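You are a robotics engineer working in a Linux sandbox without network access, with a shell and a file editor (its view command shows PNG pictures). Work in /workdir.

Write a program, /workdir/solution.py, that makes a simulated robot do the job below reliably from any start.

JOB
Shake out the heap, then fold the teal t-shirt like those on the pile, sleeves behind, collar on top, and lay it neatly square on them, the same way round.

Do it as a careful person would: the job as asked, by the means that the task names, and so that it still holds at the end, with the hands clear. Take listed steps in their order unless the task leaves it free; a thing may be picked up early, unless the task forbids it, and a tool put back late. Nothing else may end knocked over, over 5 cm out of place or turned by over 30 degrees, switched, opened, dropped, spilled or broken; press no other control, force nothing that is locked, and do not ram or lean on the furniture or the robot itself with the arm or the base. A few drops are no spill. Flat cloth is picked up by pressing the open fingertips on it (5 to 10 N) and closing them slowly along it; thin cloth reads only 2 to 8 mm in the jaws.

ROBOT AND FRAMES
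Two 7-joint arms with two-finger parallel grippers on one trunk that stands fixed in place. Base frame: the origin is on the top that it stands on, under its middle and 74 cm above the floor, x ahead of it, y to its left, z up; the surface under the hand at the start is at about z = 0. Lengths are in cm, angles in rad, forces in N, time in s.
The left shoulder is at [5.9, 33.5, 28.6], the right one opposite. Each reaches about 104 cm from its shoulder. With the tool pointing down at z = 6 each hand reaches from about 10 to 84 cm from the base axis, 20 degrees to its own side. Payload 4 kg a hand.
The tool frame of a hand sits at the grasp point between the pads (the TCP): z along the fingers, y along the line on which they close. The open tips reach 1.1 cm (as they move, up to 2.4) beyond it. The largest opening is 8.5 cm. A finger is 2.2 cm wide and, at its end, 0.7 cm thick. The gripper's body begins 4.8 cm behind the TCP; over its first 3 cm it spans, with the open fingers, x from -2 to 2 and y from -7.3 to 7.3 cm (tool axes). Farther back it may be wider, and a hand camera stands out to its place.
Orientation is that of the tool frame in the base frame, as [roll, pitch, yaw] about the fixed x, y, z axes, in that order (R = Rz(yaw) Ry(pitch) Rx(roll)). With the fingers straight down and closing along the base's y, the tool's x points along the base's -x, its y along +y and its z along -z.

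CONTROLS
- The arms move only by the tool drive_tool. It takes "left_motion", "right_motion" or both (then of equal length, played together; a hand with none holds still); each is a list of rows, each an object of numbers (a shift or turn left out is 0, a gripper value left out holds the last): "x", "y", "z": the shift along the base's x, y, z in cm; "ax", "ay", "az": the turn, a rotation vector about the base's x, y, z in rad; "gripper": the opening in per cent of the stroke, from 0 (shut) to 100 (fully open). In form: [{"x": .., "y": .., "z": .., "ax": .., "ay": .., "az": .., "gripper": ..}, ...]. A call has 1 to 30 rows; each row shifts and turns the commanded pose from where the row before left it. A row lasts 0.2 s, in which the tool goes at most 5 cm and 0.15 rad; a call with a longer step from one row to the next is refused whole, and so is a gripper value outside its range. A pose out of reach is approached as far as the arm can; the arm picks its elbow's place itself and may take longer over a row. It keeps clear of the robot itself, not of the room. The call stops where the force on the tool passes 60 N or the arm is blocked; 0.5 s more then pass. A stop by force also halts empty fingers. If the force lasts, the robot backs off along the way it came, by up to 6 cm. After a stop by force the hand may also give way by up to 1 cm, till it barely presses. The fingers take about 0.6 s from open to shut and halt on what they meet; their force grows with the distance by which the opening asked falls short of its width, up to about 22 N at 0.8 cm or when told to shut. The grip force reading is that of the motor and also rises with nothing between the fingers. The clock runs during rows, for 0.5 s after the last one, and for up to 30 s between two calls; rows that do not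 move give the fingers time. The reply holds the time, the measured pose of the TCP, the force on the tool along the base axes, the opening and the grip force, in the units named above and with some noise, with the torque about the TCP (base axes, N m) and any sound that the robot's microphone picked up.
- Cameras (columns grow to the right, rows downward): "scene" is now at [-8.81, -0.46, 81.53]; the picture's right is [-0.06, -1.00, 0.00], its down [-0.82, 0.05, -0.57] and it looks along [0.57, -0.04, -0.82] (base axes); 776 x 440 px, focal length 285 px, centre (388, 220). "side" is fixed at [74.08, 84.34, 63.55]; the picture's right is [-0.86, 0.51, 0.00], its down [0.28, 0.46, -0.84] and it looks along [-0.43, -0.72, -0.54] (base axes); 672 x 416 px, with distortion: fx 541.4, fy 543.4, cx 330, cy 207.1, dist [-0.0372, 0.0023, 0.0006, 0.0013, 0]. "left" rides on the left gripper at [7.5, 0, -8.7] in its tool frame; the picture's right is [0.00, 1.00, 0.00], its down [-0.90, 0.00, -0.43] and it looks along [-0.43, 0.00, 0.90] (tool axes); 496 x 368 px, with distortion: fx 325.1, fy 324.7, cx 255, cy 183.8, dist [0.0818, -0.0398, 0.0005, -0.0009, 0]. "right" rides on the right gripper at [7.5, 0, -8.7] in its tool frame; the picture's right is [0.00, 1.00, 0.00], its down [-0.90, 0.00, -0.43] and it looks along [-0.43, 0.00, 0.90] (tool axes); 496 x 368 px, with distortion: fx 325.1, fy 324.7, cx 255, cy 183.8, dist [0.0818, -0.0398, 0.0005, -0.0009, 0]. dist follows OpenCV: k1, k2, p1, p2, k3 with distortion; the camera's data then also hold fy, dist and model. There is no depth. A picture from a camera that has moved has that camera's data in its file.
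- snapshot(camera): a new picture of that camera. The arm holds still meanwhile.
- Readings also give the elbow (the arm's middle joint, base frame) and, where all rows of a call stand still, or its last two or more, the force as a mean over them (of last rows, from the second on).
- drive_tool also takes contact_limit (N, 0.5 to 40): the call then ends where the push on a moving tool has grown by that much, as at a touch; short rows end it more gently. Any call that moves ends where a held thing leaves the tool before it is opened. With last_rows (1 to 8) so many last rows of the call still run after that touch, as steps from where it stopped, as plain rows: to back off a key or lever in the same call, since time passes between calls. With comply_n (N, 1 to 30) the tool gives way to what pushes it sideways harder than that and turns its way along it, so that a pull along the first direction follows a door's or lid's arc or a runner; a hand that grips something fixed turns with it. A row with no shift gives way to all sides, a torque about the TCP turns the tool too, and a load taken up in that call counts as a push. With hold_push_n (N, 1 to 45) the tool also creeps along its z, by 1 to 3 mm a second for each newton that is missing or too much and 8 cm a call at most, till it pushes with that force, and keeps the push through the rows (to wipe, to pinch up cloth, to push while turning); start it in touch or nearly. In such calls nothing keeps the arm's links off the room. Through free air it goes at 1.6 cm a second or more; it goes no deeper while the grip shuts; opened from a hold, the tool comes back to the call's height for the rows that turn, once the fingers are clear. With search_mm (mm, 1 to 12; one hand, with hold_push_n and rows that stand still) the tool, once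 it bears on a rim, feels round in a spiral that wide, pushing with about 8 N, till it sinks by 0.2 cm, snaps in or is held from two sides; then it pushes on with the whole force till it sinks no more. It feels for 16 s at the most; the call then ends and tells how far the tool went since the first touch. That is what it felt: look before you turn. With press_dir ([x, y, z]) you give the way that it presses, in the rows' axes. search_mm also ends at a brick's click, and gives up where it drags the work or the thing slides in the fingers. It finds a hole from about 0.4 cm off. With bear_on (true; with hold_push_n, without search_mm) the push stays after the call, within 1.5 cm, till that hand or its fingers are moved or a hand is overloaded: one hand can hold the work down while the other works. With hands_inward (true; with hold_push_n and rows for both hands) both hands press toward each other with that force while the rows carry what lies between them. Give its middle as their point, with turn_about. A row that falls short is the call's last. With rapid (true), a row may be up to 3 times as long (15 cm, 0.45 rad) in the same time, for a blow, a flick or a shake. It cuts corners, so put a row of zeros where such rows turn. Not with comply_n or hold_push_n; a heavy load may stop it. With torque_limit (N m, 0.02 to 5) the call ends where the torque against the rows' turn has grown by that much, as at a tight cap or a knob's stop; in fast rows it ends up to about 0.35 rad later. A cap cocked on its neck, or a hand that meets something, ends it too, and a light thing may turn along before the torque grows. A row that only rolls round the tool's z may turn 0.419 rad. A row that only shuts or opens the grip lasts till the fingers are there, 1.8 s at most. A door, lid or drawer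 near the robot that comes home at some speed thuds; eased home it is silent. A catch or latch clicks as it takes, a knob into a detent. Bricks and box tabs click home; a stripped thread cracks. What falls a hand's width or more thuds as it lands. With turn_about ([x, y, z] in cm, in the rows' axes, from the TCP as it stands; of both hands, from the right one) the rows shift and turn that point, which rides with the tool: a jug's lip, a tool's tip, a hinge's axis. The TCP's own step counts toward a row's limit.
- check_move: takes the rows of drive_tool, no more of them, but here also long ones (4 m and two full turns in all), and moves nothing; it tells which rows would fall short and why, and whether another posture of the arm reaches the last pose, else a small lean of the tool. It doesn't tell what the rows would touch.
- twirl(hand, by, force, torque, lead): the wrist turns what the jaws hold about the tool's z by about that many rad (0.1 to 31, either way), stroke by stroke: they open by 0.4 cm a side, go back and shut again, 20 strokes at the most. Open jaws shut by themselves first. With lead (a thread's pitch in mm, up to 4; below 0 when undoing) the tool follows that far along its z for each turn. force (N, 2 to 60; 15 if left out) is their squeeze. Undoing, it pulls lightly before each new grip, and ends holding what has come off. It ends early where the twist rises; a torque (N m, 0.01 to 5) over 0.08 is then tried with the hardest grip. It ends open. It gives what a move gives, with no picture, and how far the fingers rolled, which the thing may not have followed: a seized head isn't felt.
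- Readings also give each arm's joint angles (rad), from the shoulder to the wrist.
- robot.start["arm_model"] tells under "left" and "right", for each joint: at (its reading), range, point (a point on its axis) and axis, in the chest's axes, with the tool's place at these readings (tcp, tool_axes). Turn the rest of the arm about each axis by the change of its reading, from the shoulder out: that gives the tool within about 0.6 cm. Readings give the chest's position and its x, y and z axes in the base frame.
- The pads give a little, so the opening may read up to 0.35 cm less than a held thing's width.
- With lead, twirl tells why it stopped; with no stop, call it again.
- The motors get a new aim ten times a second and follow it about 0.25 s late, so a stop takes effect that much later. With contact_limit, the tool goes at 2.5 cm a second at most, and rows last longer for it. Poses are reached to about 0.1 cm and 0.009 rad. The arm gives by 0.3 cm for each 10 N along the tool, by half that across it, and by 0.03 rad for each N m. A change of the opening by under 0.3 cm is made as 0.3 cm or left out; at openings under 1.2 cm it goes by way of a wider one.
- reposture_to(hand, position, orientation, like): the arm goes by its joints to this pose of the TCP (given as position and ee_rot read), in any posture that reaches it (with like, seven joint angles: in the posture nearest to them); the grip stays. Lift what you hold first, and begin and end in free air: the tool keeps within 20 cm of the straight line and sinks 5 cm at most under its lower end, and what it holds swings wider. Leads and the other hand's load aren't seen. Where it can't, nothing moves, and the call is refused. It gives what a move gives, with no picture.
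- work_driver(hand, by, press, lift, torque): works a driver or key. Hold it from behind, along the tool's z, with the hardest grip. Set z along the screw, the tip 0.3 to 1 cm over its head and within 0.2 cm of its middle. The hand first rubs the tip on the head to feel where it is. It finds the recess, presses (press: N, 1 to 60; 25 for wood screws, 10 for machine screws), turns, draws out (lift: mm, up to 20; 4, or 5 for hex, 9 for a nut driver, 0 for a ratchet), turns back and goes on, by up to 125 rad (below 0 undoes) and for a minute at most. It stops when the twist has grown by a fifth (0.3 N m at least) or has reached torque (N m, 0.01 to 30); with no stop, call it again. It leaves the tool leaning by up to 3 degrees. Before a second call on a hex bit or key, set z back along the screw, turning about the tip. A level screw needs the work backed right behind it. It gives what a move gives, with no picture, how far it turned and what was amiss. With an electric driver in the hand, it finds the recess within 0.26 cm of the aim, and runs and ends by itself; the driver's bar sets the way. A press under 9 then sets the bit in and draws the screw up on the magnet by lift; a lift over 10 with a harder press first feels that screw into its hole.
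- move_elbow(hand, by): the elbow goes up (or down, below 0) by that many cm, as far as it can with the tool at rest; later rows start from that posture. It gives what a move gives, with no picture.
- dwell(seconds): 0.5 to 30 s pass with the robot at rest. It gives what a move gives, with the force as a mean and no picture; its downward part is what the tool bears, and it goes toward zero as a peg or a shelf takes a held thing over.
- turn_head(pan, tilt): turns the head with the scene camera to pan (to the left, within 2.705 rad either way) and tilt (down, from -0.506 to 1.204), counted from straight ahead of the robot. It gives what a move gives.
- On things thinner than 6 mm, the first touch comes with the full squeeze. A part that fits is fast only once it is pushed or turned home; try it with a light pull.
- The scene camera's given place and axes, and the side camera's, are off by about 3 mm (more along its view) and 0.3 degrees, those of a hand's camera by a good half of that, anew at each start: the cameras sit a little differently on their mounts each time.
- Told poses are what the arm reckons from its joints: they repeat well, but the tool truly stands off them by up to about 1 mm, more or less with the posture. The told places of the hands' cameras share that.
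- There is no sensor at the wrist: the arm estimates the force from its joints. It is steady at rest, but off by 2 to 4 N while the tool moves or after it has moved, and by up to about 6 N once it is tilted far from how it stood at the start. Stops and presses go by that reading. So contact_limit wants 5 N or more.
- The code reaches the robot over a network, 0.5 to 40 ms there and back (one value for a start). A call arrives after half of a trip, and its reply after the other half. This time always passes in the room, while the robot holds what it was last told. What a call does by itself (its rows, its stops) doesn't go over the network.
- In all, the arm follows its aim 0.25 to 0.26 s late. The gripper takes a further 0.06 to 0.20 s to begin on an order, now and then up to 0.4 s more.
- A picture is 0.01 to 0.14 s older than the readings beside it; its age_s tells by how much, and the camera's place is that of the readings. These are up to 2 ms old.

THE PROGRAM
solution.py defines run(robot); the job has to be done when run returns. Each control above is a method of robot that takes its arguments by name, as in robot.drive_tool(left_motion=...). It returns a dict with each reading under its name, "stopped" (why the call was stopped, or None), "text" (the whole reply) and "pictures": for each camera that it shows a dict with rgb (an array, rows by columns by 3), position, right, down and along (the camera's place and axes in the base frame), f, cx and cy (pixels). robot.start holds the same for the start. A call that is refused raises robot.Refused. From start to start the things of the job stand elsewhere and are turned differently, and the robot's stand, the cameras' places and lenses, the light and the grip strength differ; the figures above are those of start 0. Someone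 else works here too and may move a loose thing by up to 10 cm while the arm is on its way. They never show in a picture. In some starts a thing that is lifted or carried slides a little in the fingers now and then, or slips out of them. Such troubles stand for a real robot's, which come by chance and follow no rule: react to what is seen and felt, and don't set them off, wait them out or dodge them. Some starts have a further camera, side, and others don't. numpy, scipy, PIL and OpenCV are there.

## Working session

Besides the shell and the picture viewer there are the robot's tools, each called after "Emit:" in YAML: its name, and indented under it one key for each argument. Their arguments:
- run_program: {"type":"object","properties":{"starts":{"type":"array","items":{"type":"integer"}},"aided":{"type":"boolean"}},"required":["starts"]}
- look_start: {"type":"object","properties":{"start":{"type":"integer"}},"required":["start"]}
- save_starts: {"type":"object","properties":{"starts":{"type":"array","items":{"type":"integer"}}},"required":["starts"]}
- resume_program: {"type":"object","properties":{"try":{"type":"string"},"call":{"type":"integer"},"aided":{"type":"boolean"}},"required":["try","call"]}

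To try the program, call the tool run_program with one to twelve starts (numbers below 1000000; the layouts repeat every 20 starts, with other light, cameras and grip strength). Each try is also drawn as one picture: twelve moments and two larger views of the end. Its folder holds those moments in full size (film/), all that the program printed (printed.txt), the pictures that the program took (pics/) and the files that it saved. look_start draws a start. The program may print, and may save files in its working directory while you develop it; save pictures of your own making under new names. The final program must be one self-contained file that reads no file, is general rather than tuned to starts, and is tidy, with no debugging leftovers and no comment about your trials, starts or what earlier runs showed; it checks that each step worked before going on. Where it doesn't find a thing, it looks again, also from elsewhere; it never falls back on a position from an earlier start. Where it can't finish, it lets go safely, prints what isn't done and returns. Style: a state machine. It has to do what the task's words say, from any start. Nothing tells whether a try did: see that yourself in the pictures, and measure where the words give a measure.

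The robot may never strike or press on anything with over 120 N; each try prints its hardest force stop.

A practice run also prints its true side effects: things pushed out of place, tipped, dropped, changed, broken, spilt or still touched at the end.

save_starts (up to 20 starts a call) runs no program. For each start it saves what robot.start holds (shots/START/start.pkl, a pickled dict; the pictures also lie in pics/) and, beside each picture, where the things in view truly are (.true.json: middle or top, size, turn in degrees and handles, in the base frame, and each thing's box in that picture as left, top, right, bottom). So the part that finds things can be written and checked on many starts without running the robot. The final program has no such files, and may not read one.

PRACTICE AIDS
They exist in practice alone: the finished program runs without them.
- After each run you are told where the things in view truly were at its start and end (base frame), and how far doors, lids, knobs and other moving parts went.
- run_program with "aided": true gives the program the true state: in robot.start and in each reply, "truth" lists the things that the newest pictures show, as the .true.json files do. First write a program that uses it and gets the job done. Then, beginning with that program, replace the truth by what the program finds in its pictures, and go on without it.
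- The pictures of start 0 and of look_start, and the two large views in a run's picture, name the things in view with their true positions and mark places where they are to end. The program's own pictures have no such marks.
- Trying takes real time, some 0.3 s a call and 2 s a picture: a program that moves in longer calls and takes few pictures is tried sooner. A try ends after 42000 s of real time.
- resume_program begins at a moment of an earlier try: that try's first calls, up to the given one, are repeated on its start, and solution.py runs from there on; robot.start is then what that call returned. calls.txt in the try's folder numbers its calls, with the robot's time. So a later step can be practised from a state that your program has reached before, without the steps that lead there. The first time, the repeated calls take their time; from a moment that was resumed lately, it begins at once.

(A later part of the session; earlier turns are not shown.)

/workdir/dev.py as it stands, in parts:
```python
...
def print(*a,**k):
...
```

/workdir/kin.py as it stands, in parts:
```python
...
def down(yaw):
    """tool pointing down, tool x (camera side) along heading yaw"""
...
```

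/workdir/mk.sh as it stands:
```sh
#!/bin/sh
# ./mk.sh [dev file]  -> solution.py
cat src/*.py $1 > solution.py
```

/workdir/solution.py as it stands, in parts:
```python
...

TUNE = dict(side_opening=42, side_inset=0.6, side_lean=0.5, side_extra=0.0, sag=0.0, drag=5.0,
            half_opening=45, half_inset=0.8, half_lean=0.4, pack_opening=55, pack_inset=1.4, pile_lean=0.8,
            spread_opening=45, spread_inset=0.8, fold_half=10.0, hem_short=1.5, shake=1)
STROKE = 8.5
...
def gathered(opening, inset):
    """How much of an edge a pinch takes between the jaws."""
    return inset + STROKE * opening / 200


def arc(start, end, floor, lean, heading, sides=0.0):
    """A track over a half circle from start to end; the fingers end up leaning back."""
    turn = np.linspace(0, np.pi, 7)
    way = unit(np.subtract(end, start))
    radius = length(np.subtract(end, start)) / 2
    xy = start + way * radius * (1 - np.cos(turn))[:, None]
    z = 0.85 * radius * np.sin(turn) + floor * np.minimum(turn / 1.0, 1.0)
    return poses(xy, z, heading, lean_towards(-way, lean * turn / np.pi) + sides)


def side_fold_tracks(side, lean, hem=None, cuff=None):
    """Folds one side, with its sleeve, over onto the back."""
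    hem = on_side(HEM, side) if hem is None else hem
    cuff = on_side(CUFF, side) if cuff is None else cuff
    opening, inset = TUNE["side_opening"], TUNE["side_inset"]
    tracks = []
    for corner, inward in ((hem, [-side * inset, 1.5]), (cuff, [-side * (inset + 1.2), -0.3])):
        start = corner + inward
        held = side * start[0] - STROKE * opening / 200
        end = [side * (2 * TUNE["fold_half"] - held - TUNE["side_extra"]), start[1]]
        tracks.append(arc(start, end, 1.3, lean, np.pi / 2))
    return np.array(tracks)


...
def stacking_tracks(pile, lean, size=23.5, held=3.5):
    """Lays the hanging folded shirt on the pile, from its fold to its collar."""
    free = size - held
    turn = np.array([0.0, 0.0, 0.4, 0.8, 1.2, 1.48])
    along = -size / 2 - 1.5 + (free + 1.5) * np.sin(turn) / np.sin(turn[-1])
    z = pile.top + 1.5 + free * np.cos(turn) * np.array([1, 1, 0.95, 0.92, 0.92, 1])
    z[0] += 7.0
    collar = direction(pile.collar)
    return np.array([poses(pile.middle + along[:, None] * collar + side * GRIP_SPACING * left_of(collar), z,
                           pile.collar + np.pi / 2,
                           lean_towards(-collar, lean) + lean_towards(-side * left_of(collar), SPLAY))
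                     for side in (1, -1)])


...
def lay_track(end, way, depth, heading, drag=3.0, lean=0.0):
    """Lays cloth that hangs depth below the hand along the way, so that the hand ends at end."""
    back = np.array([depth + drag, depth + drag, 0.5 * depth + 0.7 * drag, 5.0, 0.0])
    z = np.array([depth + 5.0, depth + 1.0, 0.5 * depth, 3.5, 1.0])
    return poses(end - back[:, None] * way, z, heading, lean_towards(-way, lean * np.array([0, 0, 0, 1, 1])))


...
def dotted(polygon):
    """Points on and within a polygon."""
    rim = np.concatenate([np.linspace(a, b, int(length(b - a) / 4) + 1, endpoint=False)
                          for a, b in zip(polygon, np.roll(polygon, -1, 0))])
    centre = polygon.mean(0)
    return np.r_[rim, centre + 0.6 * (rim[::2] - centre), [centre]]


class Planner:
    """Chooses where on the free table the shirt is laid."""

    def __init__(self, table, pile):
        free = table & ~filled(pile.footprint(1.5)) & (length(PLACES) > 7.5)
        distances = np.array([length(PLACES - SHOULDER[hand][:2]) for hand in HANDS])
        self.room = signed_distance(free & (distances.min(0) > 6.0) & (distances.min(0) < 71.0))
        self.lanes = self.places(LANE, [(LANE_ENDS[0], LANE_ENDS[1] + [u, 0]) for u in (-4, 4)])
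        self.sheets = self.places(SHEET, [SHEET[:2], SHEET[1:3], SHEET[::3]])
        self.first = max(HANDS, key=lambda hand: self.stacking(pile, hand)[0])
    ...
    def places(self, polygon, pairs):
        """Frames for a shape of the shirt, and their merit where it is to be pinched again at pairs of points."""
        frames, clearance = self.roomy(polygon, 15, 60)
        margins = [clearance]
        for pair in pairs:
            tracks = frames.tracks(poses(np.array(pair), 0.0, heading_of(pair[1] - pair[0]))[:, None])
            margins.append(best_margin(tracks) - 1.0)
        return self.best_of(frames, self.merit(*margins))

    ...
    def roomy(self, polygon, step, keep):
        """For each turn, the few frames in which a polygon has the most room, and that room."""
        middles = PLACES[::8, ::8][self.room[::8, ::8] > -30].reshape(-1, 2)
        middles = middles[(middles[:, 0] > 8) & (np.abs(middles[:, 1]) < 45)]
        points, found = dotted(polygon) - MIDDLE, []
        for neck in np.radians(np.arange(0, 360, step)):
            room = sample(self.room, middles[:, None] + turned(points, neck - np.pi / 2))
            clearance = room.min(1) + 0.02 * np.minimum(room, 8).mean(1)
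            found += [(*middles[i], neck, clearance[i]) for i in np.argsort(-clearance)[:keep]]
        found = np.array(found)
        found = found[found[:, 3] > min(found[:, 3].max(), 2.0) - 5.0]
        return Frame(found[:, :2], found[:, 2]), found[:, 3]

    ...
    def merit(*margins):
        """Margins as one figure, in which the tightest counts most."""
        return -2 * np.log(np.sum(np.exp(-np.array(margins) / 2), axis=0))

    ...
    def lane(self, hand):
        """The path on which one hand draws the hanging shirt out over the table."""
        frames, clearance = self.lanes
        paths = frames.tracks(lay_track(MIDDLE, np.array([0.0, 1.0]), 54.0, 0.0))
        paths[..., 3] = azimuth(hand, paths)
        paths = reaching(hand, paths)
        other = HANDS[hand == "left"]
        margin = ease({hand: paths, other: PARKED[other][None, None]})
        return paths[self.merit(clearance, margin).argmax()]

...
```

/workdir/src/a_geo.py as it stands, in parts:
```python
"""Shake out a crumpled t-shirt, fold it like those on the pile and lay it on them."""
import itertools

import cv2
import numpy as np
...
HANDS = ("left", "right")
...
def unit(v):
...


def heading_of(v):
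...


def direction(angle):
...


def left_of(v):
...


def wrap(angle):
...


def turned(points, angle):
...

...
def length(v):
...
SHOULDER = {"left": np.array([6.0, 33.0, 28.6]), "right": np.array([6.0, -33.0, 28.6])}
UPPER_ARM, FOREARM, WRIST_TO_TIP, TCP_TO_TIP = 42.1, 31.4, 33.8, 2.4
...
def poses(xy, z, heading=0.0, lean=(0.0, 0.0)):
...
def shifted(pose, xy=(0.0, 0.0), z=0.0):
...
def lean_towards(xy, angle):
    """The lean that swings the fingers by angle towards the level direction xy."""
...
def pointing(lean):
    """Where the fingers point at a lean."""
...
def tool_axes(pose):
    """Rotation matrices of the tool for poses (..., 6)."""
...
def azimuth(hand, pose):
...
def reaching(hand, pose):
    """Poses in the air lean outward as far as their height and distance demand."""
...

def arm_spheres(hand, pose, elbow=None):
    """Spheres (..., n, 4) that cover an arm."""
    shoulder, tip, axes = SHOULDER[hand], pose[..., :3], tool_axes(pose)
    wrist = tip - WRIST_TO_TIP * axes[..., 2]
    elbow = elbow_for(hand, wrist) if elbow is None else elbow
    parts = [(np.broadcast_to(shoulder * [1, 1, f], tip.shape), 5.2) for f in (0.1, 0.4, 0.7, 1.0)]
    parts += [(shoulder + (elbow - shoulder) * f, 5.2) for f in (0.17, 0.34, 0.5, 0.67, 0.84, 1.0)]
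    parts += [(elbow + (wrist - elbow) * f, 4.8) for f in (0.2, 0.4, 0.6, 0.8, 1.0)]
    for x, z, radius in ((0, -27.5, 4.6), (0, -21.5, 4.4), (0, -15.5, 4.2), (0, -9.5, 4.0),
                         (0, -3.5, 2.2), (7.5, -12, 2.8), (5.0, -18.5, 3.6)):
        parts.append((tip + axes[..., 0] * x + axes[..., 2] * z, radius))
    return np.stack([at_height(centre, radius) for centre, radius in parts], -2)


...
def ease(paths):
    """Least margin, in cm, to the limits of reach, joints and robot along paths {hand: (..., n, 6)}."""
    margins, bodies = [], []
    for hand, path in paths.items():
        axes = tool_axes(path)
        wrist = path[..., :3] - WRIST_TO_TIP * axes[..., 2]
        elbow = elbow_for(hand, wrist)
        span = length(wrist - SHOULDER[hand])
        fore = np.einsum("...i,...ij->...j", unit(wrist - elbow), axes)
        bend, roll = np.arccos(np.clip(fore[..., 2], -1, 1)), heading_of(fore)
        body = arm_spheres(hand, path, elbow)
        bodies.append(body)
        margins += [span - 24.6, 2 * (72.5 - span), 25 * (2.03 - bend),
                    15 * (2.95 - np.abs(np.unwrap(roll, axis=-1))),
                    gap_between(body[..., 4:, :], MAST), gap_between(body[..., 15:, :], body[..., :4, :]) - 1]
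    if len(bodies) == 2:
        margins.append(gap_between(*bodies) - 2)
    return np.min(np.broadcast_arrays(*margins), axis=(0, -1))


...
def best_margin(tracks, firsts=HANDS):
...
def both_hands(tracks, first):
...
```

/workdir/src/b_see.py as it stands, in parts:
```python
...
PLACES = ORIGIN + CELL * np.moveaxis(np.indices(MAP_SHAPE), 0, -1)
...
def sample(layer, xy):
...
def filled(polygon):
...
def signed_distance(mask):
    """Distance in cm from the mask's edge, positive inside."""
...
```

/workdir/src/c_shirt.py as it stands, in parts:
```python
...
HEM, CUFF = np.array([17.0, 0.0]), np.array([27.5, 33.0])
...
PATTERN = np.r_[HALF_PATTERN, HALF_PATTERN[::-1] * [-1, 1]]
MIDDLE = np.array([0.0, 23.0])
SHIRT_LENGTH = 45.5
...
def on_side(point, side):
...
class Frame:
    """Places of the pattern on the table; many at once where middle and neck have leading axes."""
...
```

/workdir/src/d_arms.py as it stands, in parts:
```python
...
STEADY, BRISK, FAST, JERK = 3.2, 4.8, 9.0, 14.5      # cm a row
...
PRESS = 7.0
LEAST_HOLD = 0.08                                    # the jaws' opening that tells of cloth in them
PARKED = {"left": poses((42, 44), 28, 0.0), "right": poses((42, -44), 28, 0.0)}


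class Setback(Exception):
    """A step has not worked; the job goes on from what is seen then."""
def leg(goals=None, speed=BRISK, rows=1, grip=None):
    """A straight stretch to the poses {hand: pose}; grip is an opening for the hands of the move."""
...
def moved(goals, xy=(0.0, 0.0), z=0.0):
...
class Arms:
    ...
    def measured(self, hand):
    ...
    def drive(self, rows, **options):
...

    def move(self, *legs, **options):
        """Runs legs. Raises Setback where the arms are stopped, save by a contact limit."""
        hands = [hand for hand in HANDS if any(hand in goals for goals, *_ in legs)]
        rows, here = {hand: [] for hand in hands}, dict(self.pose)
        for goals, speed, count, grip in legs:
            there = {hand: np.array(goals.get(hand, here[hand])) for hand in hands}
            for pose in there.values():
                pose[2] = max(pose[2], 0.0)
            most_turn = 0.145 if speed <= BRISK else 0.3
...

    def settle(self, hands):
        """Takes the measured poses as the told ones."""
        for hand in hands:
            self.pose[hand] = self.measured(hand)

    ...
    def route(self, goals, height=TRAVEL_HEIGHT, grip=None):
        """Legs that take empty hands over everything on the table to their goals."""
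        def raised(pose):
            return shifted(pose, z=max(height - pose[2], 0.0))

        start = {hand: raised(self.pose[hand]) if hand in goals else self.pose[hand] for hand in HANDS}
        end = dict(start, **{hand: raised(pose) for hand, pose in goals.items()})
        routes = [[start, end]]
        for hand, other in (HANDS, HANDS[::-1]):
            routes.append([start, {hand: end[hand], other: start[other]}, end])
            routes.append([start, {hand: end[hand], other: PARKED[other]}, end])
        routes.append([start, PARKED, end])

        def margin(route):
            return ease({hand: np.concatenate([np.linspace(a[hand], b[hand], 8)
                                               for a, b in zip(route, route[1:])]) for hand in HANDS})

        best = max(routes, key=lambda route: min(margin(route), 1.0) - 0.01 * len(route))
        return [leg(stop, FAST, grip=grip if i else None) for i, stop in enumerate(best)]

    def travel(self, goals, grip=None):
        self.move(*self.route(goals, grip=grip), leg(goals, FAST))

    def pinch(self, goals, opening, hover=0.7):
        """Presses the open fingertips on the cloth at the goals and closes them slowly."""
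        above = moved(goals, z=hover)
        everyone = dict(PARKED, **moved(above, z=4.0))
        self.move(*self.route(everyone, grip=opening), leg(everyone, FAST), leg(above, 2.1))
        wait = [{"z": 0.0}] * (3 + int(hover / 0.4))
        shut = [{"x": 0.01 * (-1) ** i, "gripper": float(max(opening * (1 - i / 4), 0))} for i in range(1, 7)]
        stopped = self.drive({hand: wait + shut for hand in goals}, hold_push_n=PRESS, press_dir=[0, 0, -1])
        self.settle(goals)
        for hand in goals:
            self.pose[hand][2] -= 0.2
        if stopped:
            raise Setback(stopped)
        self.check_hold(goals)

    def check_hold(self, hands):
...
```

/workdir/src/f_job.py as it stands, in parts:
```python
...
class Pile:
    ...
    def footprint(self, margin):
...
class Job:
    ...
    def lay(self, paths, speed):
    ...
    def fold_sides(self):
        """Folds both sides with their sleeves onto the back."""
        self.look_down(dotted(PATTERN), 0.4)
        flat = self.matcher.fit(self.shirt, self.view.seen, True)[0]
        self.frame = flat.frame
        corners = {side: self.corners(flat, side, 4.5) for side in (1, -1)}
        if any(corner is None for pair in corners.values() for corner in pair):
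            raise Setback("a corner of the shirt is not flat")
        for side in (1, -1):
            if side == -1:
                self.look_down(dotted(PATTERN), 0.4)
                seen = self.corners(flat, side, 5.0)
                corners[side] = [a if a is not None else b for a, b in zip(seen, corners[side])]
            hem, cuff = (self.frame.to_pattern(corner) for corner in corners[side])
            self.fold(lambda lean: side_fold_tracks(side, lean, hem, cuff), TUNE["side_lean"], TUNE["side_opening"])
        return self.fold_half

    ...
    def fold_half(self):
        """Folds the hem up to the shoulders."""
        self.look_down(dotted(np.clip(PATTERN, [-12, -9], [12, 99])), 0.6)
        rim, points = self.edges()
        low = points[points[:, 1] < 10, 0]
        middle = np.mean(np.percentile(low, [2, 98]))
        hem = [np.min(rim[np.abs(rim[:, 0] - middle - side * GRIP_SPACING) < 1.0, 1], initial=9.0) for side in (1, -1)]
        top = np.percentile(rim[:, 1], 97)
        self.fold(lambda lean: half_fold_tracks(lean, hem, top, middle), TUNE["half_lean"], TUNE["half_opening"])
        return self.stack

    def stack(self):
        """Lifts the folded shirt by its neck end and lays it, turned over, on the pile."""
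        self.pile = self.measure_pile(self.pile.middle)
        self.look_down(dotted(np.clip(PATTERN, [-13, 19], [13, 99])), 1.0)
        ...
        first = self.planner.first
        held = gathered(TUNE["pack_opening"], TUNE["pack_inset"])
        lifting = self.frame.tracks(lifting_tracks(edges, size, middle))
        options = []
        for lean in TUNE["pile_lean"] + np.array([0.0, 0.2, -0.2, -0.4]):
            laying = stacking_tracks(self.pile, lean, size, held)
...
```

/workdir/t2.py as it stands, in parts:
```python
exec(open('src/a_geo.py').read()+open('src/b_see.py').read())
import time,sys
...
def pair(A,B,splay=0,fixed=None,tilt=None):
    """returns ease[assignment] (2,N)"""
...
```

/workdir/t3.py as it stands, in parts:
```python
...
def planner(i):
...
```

View /workdir/v/a.png

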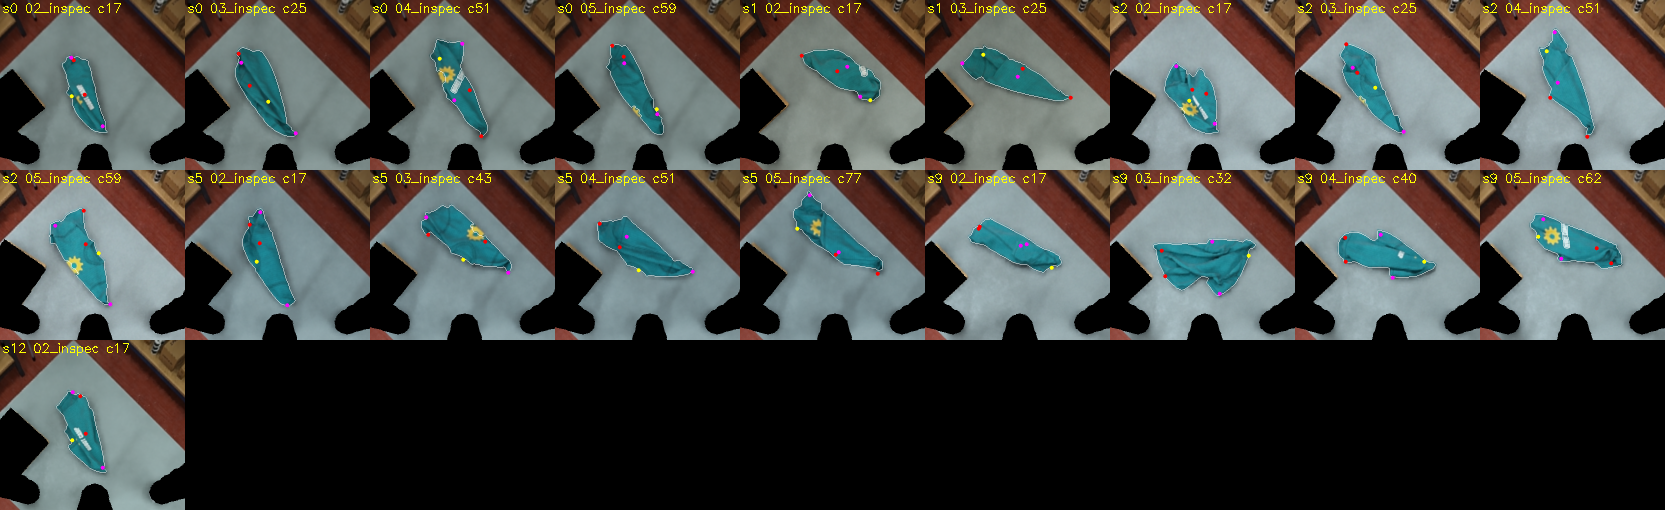

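```bash
cd /workdir && cp -r src src_008 && python3 - <<'E'
p='src/a_geo.py'; s=open(p).read()
s=s.replace("import itertools\n","import itertools\nimport re\n")
s=s.replace('''        margins += [span - 24.6, 2 * (72.5 - span), 25 * (2.03 - bend),
''','''        out = np.minimum(length(wrist[..., :2] - SHOULDER[hand][:2]), length(path[..., :2] - SHOULDER[hand][:2]))
        margins += [span - 24.6, 2 * (72.5 - span), 25 * (2.0 - bend), out - 17.0,
''')
s=s.replace('''def arm_spheres(''','''def in_reach(hand, pose):
    """The pose, moved towards or from the shoulder where the arm would be stretched or folded up."""
    wrist = pose[..., :3] - WRIST_TO_TIP * pointing(pose[..., 4:]) - SHOULDER[hand]
    near, far = (np.sqrt(np.maximum(span ** 2 - wrist[..., 2] ** 2, 0)) for span in (25.5, 72.0))
    out = length(wrist[..., :2])
    return pose + poses(unit(wrist[..., :2]) * (np.clip(out, near, far) - out)[..., None], 0.0)


def finer(path):
    """A path (..., n, 6) with the middles of its stretches added."""
    return np.concatenate([path[..., :1, :], np.stack([(path[..., :-1, :] + path[..., 1:, :]) / 2, path[..., 1:, :]],
                                                      -2).reshape(path.shape[:-2] + (-1, 6))], -2)


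def arm_spheres(''')
open(p,'w').write(s)

p='src/d_arms.py'; s=open(p).read()
s=s.replace('''PARKED = {"left": poses((42, 44), 28, 0.0), "right": poses((42, -44), 28, 0.0)}
''','''PARKED = {"left": poses((42, 44), 28, 0.0), "right": poses((42, -44), 28, 0.0)}
PARKED_JOINTS = [-0.3, 0.35, 0.0, 1.7, 0.0, 1.1, 0.3]
''')
i=s.index('    def move(self'); j=s.index('    def settle(')
s=s[:i]+'''    def rows_for(self, legs, hands):
        """The rows of each hand for legs, the leg that each row belongs to, and the poses at the end."""
        rows, owners, here = {hand: [] for hand in hands}, [], dict(self.pose)
        for number, (goals, speed, count, grip) in enumerate(legs):
            there = {hand: np.array(goals.get(hand, here[hand])) for hand in hands}
            for pose in there.values():
                pose[2] = max(pose[2], 0.0)
            most_turn = 0.145 if speed <= BRISK else 0.3
            while True:
                steps = {hand: self.steps(here[hand], there[hand], count) for hand in hands}
                excess = max(max(length(shifts).max() / speed, length(turns).max() / most_turn)
                             for shifts, turns in steps.values())
                if excess <= 1:
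                    break
                count = max(count + 1, int(count * excess))
            for hand, (shifts, turns) in steps.items():
                for step in np.round(np.c_[shifts, turns], 5):
                    row = dict(zip(("x", "y", "z", "ax", "ay", "az"), map(float, step)))
                    rows[hand].append(row if grip is None else dict(row, gripper=grip))
            owners += [number] * count
            here.update(there)
        return rows, owners, here

    def move(self, *legs, **options):
        """Runs legs, skipping a goal on the way that is out of reach.

        Raises Setback where the arms miss the last goal or are stopped, save by a contact limit."""
        hands = [hand for hand in HANDS if any(hand in goals for goals, *_ in legs)]
        rows, owners, end = self.rows_for(legs, hands)
        rapid = {"rapid": True} if any(speed > BRISK for _, speed, *_ in legs) else {}
        for first in range(0, len(owners), 30):
            stopped = self.drive({hand: r[first:first + 30] for hand, r in rows.items()}, **options, **rapid)
            short = re.search(r"out of reach[^\\n]*?row (\\d+)", self.reading["text"])
            if stopped or short:
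                break
        self.pose = end
        miss = max(length((self.measured(hand) - end[hand])[:3]) for hand in hands)
        if stopped or short or miss > 2.5:
            self.settle(hands)
        if stopped and "contact_limit" not in options:
            raise Setback(stopped)
        if not stopped and short:
            rest = legs[owners[first + int(short[1]) - 1] + 1:]
            if any(goals for goals, *_ in rest):
                return self.move(*rest, **options)
        if not stopped and miss > 2.5:
            raise Setback("an arm fell short of its goal")
        return stopped

'''+s[j:]
s=s.replace('''        def raised(pose):
            return shifted(pose, z=max(height - pose[2], 0.0))

        start = {hand: raised(self.pose[hand]) if hand in goals else self.pose[hand] for hand in HANDS}
        end = dict(start, **{hand: raised(pose) for hand, pose in goals.items()})
''','''        def raised(hand, pose):
            return in_reach(hand, shifted(pose, z=height - pose[2])) if pose[2] < height else pose

        start = {hand: raised(hand, self.pose[hand]) if hand in goals else self.pose[hand] for hand in HANDS}
        end = dict(start, **{hand: raised(hand, pose) for hand, pose in goals.items()})
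''')
s=s.replace('''        return [leg(stop, FAST, grip=grip if i else None) for i, stop in enumerate(best)]

    def travel(self, goals, grip=None):
        self.move(*self.route(goals, grip=grip), leg(goals, FAST))
''','''        return [leg(stop, FAST, grip=grip if i else None) for i, stop in enumerate(best)]

    def travel(self, goals, grip=None):
        self.move(*self.route(goals, grip=grip))

    def park(self):
        """Takes both hands out of the head camera's view, and gives twisted arms their plain posture."""
        try:
            self.travel(PARKED, grip=100)
        except Setback as setback:
            print(f"On the way to the side: {setback}")
        for hand in HANDS:
            twist = abs(self.reading[hand + "_joint angles"][2])
            if twist > 0.8 or length((self.measured(hand) - PARKED[hand])[:4]) > 2.5:
                self.reading = self.robot.reposture_to(
                    hand=hand, position=shifted(PARKED[hand], z=TCP_TO_TIP)[:3].tolist(), like=PARKED_JOINTS,
                    orientation=Rotation.from_matrix(tool_axes(PARKED[hand])).as_euler("xyz").tolist())
                self.pose[hand] = PARKED[hand]
                self.settle([hand])
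''')
s=s.replace('''        everyone = dict(PARKED, **moved(above, z=4.0))
''','''        everyone = dict(PARKED, **{hand: in_reach(hand, pose) for hand, pose in moved(above, z=4.0).items()})
''')
s=s.replace('''        wait = [{"z": 0.0}] * (3 + int(hover / 0.4))
''','''        wait = [{"z": 0.0}] * TUNE["wait"]
''').replace("hold_push_n=PRESS,",'hold_push_n=TUNE["press"],')
s=s.replace('''            for i in range(1, 7)]''','''            for i in range(1, 7)]''')
open(p,'w').write(s)
E
cat > src/e_plan.py <<'E'


# ---------------------------------------------------------------- planning
# Tracks are the ways (2, n, 6) of two pinched points, in pattern axes or in those of a lay.
# The last two poses of a track that lays cloth down are those by which the open hand leaves it.

TUNE = dict(side_opening=42, side_inset=0.6, side_lean=0.5, side_extra=0.0, drag=3.0,
            half_opening=45, half_inset=0.8, half_lean=0.4, pack_opening=60, pack_inset=1.2, pack_tilt=0.15,
            pile_lean=0.8, fold_half=10.0, hem_short=1.0, shake=1, press=7.0, wait=1, relax=1.5, smooth="hem")
STROKE = 8.5
GRIP_SPACING = 7.8           # of the hands from the middle line, where they hold an end of the folded shirt
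SPLAY = 0.15
LANE = np.array([[-9, 23.0], [9, 23], [9, -31], [-9, -31]])          # the shirt drawn out by one hand
LANE_ENDS = np.array([[0, 21.0], [0, -29]])
SHEET = np.array([[-27, 23.0], [27, 23], [16, -9], [-16, -9]])       # the shirt laid down by its two ends


class Hold:
    """Two points of the pattern by which the shirt is hung up, and how far it then hangs down."""

    def __init__(self, first, second, depth):
        self.points, self.depth = np.array([first, second]), depth

    def axes(self, side):
        """The points on one side of the pattern, the line through them and the way out of the shirt."""
        points = on_side(self.points, side)
        line = unit(points[1] - points[0])
        return points, line, left_of(line) * np.sign(left_of(line) @ (points[0] - MIDDLE))

    def side_for(self, line, front):
        """The side whose lay puts the front down, for hands along a line and the way that the front faces."""
        _, own_line, out = self.axes(1)
        return int(np.sign((left_of(own_line) @ out) * (left_of(line) @ front)))

    def tracks(self, side, span):
        points, line, out = self.axes(side)
        ends = points.mean(0) + np.outer([-0.5, 0.5], line * span)
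        return np.array([lay_track(end, out, self.depth, heading_of(line), TUNE["drag"]) for end in ends])


BY_SIDE = Hold([15.0, 1.4], [19.6, 41.8], 47.0)
BY_HEM = Hold([15.0, 2.2], [-15.0, 2.2], 44.0)


def gathered(opening, inset):
    """How much of an edge a pinch takes between the jaws."""
    return inset + STROKE * opening / 200


def with_leaving(track, way, by=2.5):
    """The track, and then the poses that draw the open fingers off the cloth along the way."""
    clear = shifted(track[-1], by * way, 1.0)
    return np.r_[track, [clear, shifted(clear * [1, 1, 1, 1, 0.4, 0.4], 0.5 * way, 6.0)]]


def lay_track(end, way, depth, heading, drag):
    """Lays cloth that hangs depth below the hand along the way, so that the hand ends at end."""
    back = np.array([depth + drag, depth + drag, 0.5 * depth + 0.7 * drag, 5.0, 0.0])
    z = np.array([depth + 5.0, depth + 1.0, 0.5 * depth, 3.5, 1.0])
    return with_leaving(poses(end - back[:, None] * way, z, heading), way)


def arc(start, end, floor, lean, heading, sides=0.0):
    """A track over a half circle from start to end; the fingers end up leaning back."""
    turn = np.linspace(0, np.pi, 7)
    way = unit(np.subtract(end, start))
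    radius = length(np.subtract(end, start)) / 2
    xy = start + way * radius * (1 - np.cos(turn))[:, None]
    z = 0.85 * radius * np.sin(turn) + floor * np.minimum(turn / 1.0, 1.0)
    return with_leaving(poses(xy, z, heading, lean_towards(-way, lean * turn / np.pi) + sides), way)


def smoothing_tracks(edges=(44.0, 44.0), pull=3.0):
    """Draws the shoulders away from the hem."""
    return np.array([with_leaving(poses(np.array([[side * 9.5, edge - 0.8], [side * 9.5, edge], [side * 10.0, edge + pull]]),
                                        [0.0, 2.5, 1.2]), np.array([0.0, 1.0]), 1.5)
                     for side, edge in zip((1, -1), edges)])


def side_fold_tracks(side, lean, hem=None, cuff=None, creases=None):
    """Folds one side, with its sleeve, over onto the back."""
    hem = on_side(HEM, side) if hem is None else hem
    cuff = on_side(CUFF, side) if cuff is None else cuff
    creases = (TUNE["fold_half"],) * 2 if creases is None else creases
    opening, inset = TUNE["side_opening"], TUNE["side_inset"]
    tracks = []
    for corner, inward, crease in zip((hem, cuff), ([-side * inset, 1.5], [-side * (inset + 1.2), -0.3]), creases):
        start = corner + inward
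        held = side * start[0] - STROKE * opening / 200
        tracks.append(arc(start, [side * (2 * crease - held - TUNE["side_extra"]), start[1]], 1.3, lean, np.pi / 2))
    return np.array(tracks)


def half_fold_tracks(lean, hem=(0.0, 0.0), top=SHIRT_LENGTH, middles=(0.0, 0.0)):
    """Folds the hem up to the shoulders."""
    opening, inset = TUNE["half_opening"], TUNE["half_inset"]
    end = top - TUNE["hem_short"] - gathered(opening, inset)
    return np.array([arc([middles[0] + side * GRIP_SPACING, edge + inset], [middles[1] + side * GRIP_SPACING, end],
                         1.8, lean, 0.0, lean_towards([-side, 0], SPLAY)) for side, edge in zip((1, -1), hem)])


def lifting_tracks(edges=(SHIRT_LENGTH - 0.6,) * 2, size=23.0, middle=0.0):
    """Lifts the folded shirt by its neck end till it hangs. The outer fingers start lower, on the table."""
    share = np.array([0.0, 0.06, 0.3, 0.7, 0.9])
    rise = np.array([0.0, 0.25, 0.62, 0.93, 1.35])
    tilt = lean_towards([0, -1.0], TUNE["pack_tilt"] * np.array([1, 1, 0.5, 0, 0]))
    return np.array([poses(np.c_[np.full(5, middle + side * GRIP_SPACING), edge - TUNE["pack_inset"] - share * size],
                           rise * size, 0.0, lean_towards([-side, 0], SPLAY) + tilt)
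                     for side, edge in zip((1, -1), edges)])


def stacking_tracks(pile, lean, size=23.0, held=3.5):
    """Lays the hanging folded shirt on the pile, from its fold to its collar."""
    free = size - held
    turn = np.array([0.0, 0.0, 0.4, 0.8, 1.2, 1.48])
    along = -size / 2 - 1.5 + (free + 1.5) * np.sin(turn) / np.sin(turn[-1])
    z = pile.top + 1.5 + free * np.cos(turn) * np.array([1, 1, 0.95, 0.92, 0.92, 1])
    z[0] += 7.0
    collar = direction(pile.collar)
    return np.array([with_leaving(
        poses(pile.middle + along[:, None] * collar + side * GRIP_SPACING * left_of(collar), z, pile.collar + np.pi / 2,
              lean_towards(-collar, lean) + lean_towards(-side * left_of(collar), SPLAY)), collar, 3.5)
        for side in (1, -1)])


def dotted(polygon):
    """Points on and within a polygon."""
    rim = np.concatenate([np.linspace(a, b, int(length(b - a) / 4) + 1, endpoint=False)
                          for a, b in zip(polygon, np.roll(polygon, -1, 0))])
    centre = polygon.mean(0)
    return np.r_[rim, centre + 0.6 * (rim[::2] - centre), [centre]]


def merit(*margins):
    """Margins as one figure, in which the tightest counts most."""
    return -2 * np.log(np.sum(np.exp(-np.array(margins) / 2), axis=0))


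class Planner:
    """Chooses where on the free table the shirt is laid."""

    def __init__(self, table, pile):
        distances = np.array([length(PLACES - SHOULDER[hand][:2]) for hand in HANDS]).min(0)
        self.pile_top, self.off_pile = pile.top, -signed_distance(filled(pile.footprint(0.0)))
        self.room = signed_distance(table & (self.off_pile > 1.5) & (length(PLACES) > 7.5)
                                    & (distances > 6.0) & (distances < 71.0))
        self.lanes = self.places(LANE, [(LANE_ENDS[0], LANE_ENDS[1] + [u, 0]) for u in (-4, 4)])
        self.sheets = self.places(SHEET, [SHEET[:2], SHEET[1:3], SHEET[::3], SHEET[2:]])
        self.first = max(HANDS, key=lambda hand: both_hands(stacking_tracks(pile, TUNE["pile_lean"]), hand)[0])
        flats, clearance = self.roomy(PATTERN, 10, 14)
        self.flats = self.best_of(flats, merit(clearance + 1.0, *self.folding_margins(flats)))

    def clear(self, tracks):
        """How far the fingertips on tracks (..., 2, n, 6) keep off the pile."""
        return np.maximum(sample(self.off_pile, tracks[..., :2]) - 3.0,
                          tracks[..., 2] - self.pile_top - 1.0).min((-1, -2))

    def margin(self, tracks, firsts=HANDS):
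        return np.minimum(best_margin(tracks, firsts), self.clear(tracks) + 1.0)

    def places(self, polygon, pairs):
        """Frames for a shape of the shirt, and their merit where it is to be pinched again at pairs of points."""
        frames, clearance = self.roomy(polygon, 15, 50)
        tracks = [frames.tracks(poses(np.array(pair), 0.0, heading_of(pair[1] - pair[0]))[:, None]) for pair in pairs]
        return self.best_of(frames, merit(clearance, *(self.margin(track) for track in tracks)))

    @staticmethod
    def best_of(frames, merits):
        best = np.argsort(-merits)[:120]
        return Frame(frames.middle[best], frames.neck[best]), merits[best]

    def roomy(self, polygon, step, keep):
        """For each turn, the few frames in which a polygon has the most room, and that room."""
        middles = PLACES[::8, ::8][self.room[::8, ::8] > -30].reshape(-1, 2)
        middles = middles[(middles[:, 0] > 8) & (np.abs(middles[:, 1]) < 45)]
        points, found = dotted(polygon) - MIDDLE, []
        for neck in np.radians(np.arange(0, 360, step)):
            room = sample(self.room, middles[:, None] + turned(points, neck - np.pi / 2))
            clearance = room.min(1) + 0.02 * np.minimum(room, 8).mean(1)
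            found += [(*middles[i], neck, clearance[i]) for i in np.argsort(-clearance)[:keep]]
        found = np.array(found)
        found = found[found[:, 3] > min(found[:, 3].max(), 2.0) - 5.0]
        return Frame(found[:, :2], found[:, 2]), found[:, 3]

    def folding_margins(self, frames):
        for tracks in (side_fold_tracks(1, 0.0), side_fold_tracks(-1, 0.0), half_fold_tracks(0.0)):
            yield self.margin(frames.tracks(tracks[:, [0, 3, 7]]))
        yield self.margin(frames.tracks(lifting_tracks()[:, ::2]), [self.first])

    def lane(self, hand):
        """The path on which one hand draws the hanging shirt out over the table."""
        frames, merits = self.lanes
        paths = frames.tracks(lay_track(MIDDLE, np.array([0.0, 1.0]), 54.0, 0.0, 3.0))
        paths[..., 3] = azimuth(hand, paths)
        paths = reaching(hand, paths)
        margin = ease({hand: finer(paths), HANDS[hand == "left"]: PARKED[HANDS[hand == "left"]][None, None]})
        return paths[merit(merits, margin, self.clear(paths[:, None])).argmax()]

    def two_hand_lay(self, places, tracks, first, now):
        """The best lay at one of the places for hands that are at the poses now, with the hand first on track 0."""
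        hands = (first, HANDS[first == "left"])
        tracks = places[0].tracks(tracks)
        line = heading_of(now[hands[1]][:2] - now[hands[0]][:2])
        turn = wrap(heading_of(tracks[:, 1, 0, :2] - tracks[:, 0, 0, :2]) - line)
        paths = {}
        for i, hand in enumerate(hands):
            tracks[:, i, :, 3] = (now[hand][3] + turn)[:, None]
            paths[hand] = reaching(hand, tracks[:, i])
        whole = {hand: finer(np.concatenate([np.broadcast_to(now[hand], path[:, :1].shape), path[:, [0, 2, 5]]], 1))
                 for hand, path in paths.items()}
        merits = merit(places[1], ease(whole), self.clear(tracks) + 1.0, 10 * (1.9 - np.abs(turn)))
        best = merits.argmax()
        return merits[best], {hand: path[best] for hand, path in paths.items()}, best

    def sheet_lay(self, now):
        """The best lay of the shirt that hangs between its two ends."""
        half = length(now["left"][:2] - now["right"][:2]) / 2
        tracks = np.array([lay_track(MIDDLE + [sign * half, 0], np.array([0.0, 1.0]), 33.0, 0.0, 5.0)
                           for sign in (-1, 1)])
        return max((self.two_hand_lay(self.sheets, tracks, hand, now) for hand in HANDS), key=lambda lay: lay[0])

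    def flat_lay(self, hold, now, first, side):
        """The best lay of the shirt that hangs open."""
        return self.two_hand_lay(self.flats, hold.tracks(side, length(now["left"][:2] - now["right"][:2])), first, now)
E
cat > t5.py <<'E'
from t3 import *
for i in (3,0,2,13):
    t=time.time(); P,pile=planner(i); print('start',i,pile.middle,round(np.degrees(pile.collar)),round(time.time()-t,1),'s best flat',P.flats[1].max().round(1),P.first)
    for hold,name,sp,z in ((BY_SIDE,'S',20,53),(BY_HEM,'H',15,50)):
      for first in HANDS[:2 if name=='S' else 1]:
        for side in (1,-1):
            out=[]
            for hl in (90,-90):
                for hr in (90,-90):
                    now={'left':reaching('left',poses((44,sp),z,np.radians(hl))),'right':reaching('right',poses((44,-sp),z,np.radians(hr)))}
                    m,paths,b=P.flat_lay(hold,now,first,side)
                    out.append(f'{m:5.1f} {np.degrees(P.flats[0].neck[b]):3.0f} {P.flats[0].middle[b]}')
            if i==3 or name=='H': print(' ',name,first[0],side,' | '.join(out))
    print('  stack', [round(float(both_hands(stacking_tracks(pile,l),P.first)[0]),1) for l in (0,.2,.4,.6,.8,1.0)])
    now={'left':poses((44,25),44,1.57),'right':poses((44,-25),44,1.57)}; m,_,b=P.sheet_lay(now); print('  sheet',m.round(1),P.sheets[0].middle[b],np.degrees(P.sheets[0].neck[b]), 'lanes',[P.lane(h)[[0,4],:2].round().tolist() for h in HANDS])
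E
python3 t5.py
```

```text
start 3 [29.  39.8] -52 2.7 s best flat -1.2 left
  S l 1  -2.3 220 [39.  3.] |  -5.8 290 [39.  1.] |  -2.3 220 [39.  3.] |  -5.8 290 [39.  1.]
  S l -1  -3.4 220 [39.  5.] | -13.1 230 [41.  5.] |  -3.4 220 [39.  5.] |  -7.2 300 [41.  1.]
  S r 1 -10.3 300 [41.  3.] | -11.2 120 [43.  7.] |  -4.0 140 [41.  3.] |  -4.0 140 [41.  3.]
  S r -1  -4.6 110 [41.  5.] |  -4.6 110 [41.  5.] |  -1.9 130 [41.  3.] |  -1.9 130 [41.  3.]
  H l 1  -1.6 130 [37. -1.] |  -9.4 200 [37.  3.] |  -1.6 130 [37. -1.] |  -2.6 220 [39.  3.]
  H l -1  -5.2 290 [39.  1.] | -15.3 300 [41.  1.] |  -5.2 290 [39.  1.] |  -5.1 120 [35. -3.]
  stack [-8.8, -5.8, -3.2, -1.8, -1.5, -1.5]
  sheet -0.4 [33. 13.] 135.0 lanes [[[66.0, 22.0], [17.0, -7.0]], [[66.0, 24.0], [17.0, -5.0]]]
start 0 [29.4 42.2] -48 2.7 s best flat -0.5 left
  H l 1  -1.4 130 [37. -1.] |  -7.0 200 [39.  3.] |  -1.4 130 [37. -1.] |  -2.9 230 [37.  3.]
  H l -1  -5.1 290 [39.  1.] | -15.5 300 [41.  3.] |  -5.1 290 [39.  1.] |  -5.3 120 [33. -3.]
  stack [-8.4, -5.6, -3.0, -1.5, -1.0, -0.8]
  sheet -0.1 [33. 13.] 135.0 lanes [[[66.0, 22.0], [17.0, -7.0]], [[66.0, 24.0], [17.0, -5.0]]]
start 2 [29.  41.2] -32 2.7 s best flat -0.5 left
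  H l 1  -1.4 130 [39.  1.] |  -5.6 200 [41.  5.] |  -1.4 130 [39.  1.] |  -2.6 220 [39.  3.]
  H l -1  -5.2 290 [39.  1.] | -15.3 300 [41.  1.] |  -5.2 290 [39.  1.] |  -5.1 120 [35. -3.]
  stack [-6.8, -3.0, -1.8, -1.6, -1.6, -1.4]
  sheet -0.1 [33. 13.] 135.0 lanes [[[66.0, 22.0], [17.0, -7.0]], [[66.0, 24.0], [17.0, -5.0]]]
start 13 [35.4 36.3] -54 2.6 s best flat -1.6 left
  H l 1  -2.4 130 [35. -5.] |  -7.1 200 [39.  3.] |  -2.4 130 [35. -5.] |  -3.9 210 [41.  3.]
  H l -1  -7.8 300 [29. -5.] | -11.8 340 [29. -9.] |  -6.5 120 [35. -1.] |  -5.3 120 [35. -3.]
  stack [-3.7, -1.0, 0.4, 0.9, 0.9, 0.9]
  sheet -0.8 [37. 17.] 119.99999999999999 lanes [[[66.0, 22.0], [17.0, -7.0]], [[66.0, 24.0], [17.0, -5.0]]]
```

```bash
cd /workdir; wc -l src/*.py dev.py mock.py; cat mk.sh
```

```text
  196 src/a_geo.py
  176 src/b_see.py
  192 src/c_shirt.py
  214 src/d_arms.py
  224 src/e_plan.py
  409 src/f_job.py
   89 dev.py
  104 mock.py
 1604 total
#!/bin/sh
# ./mk.sh [dev file]  -> solution.py
cat src/*.py $1 > solution.py
```

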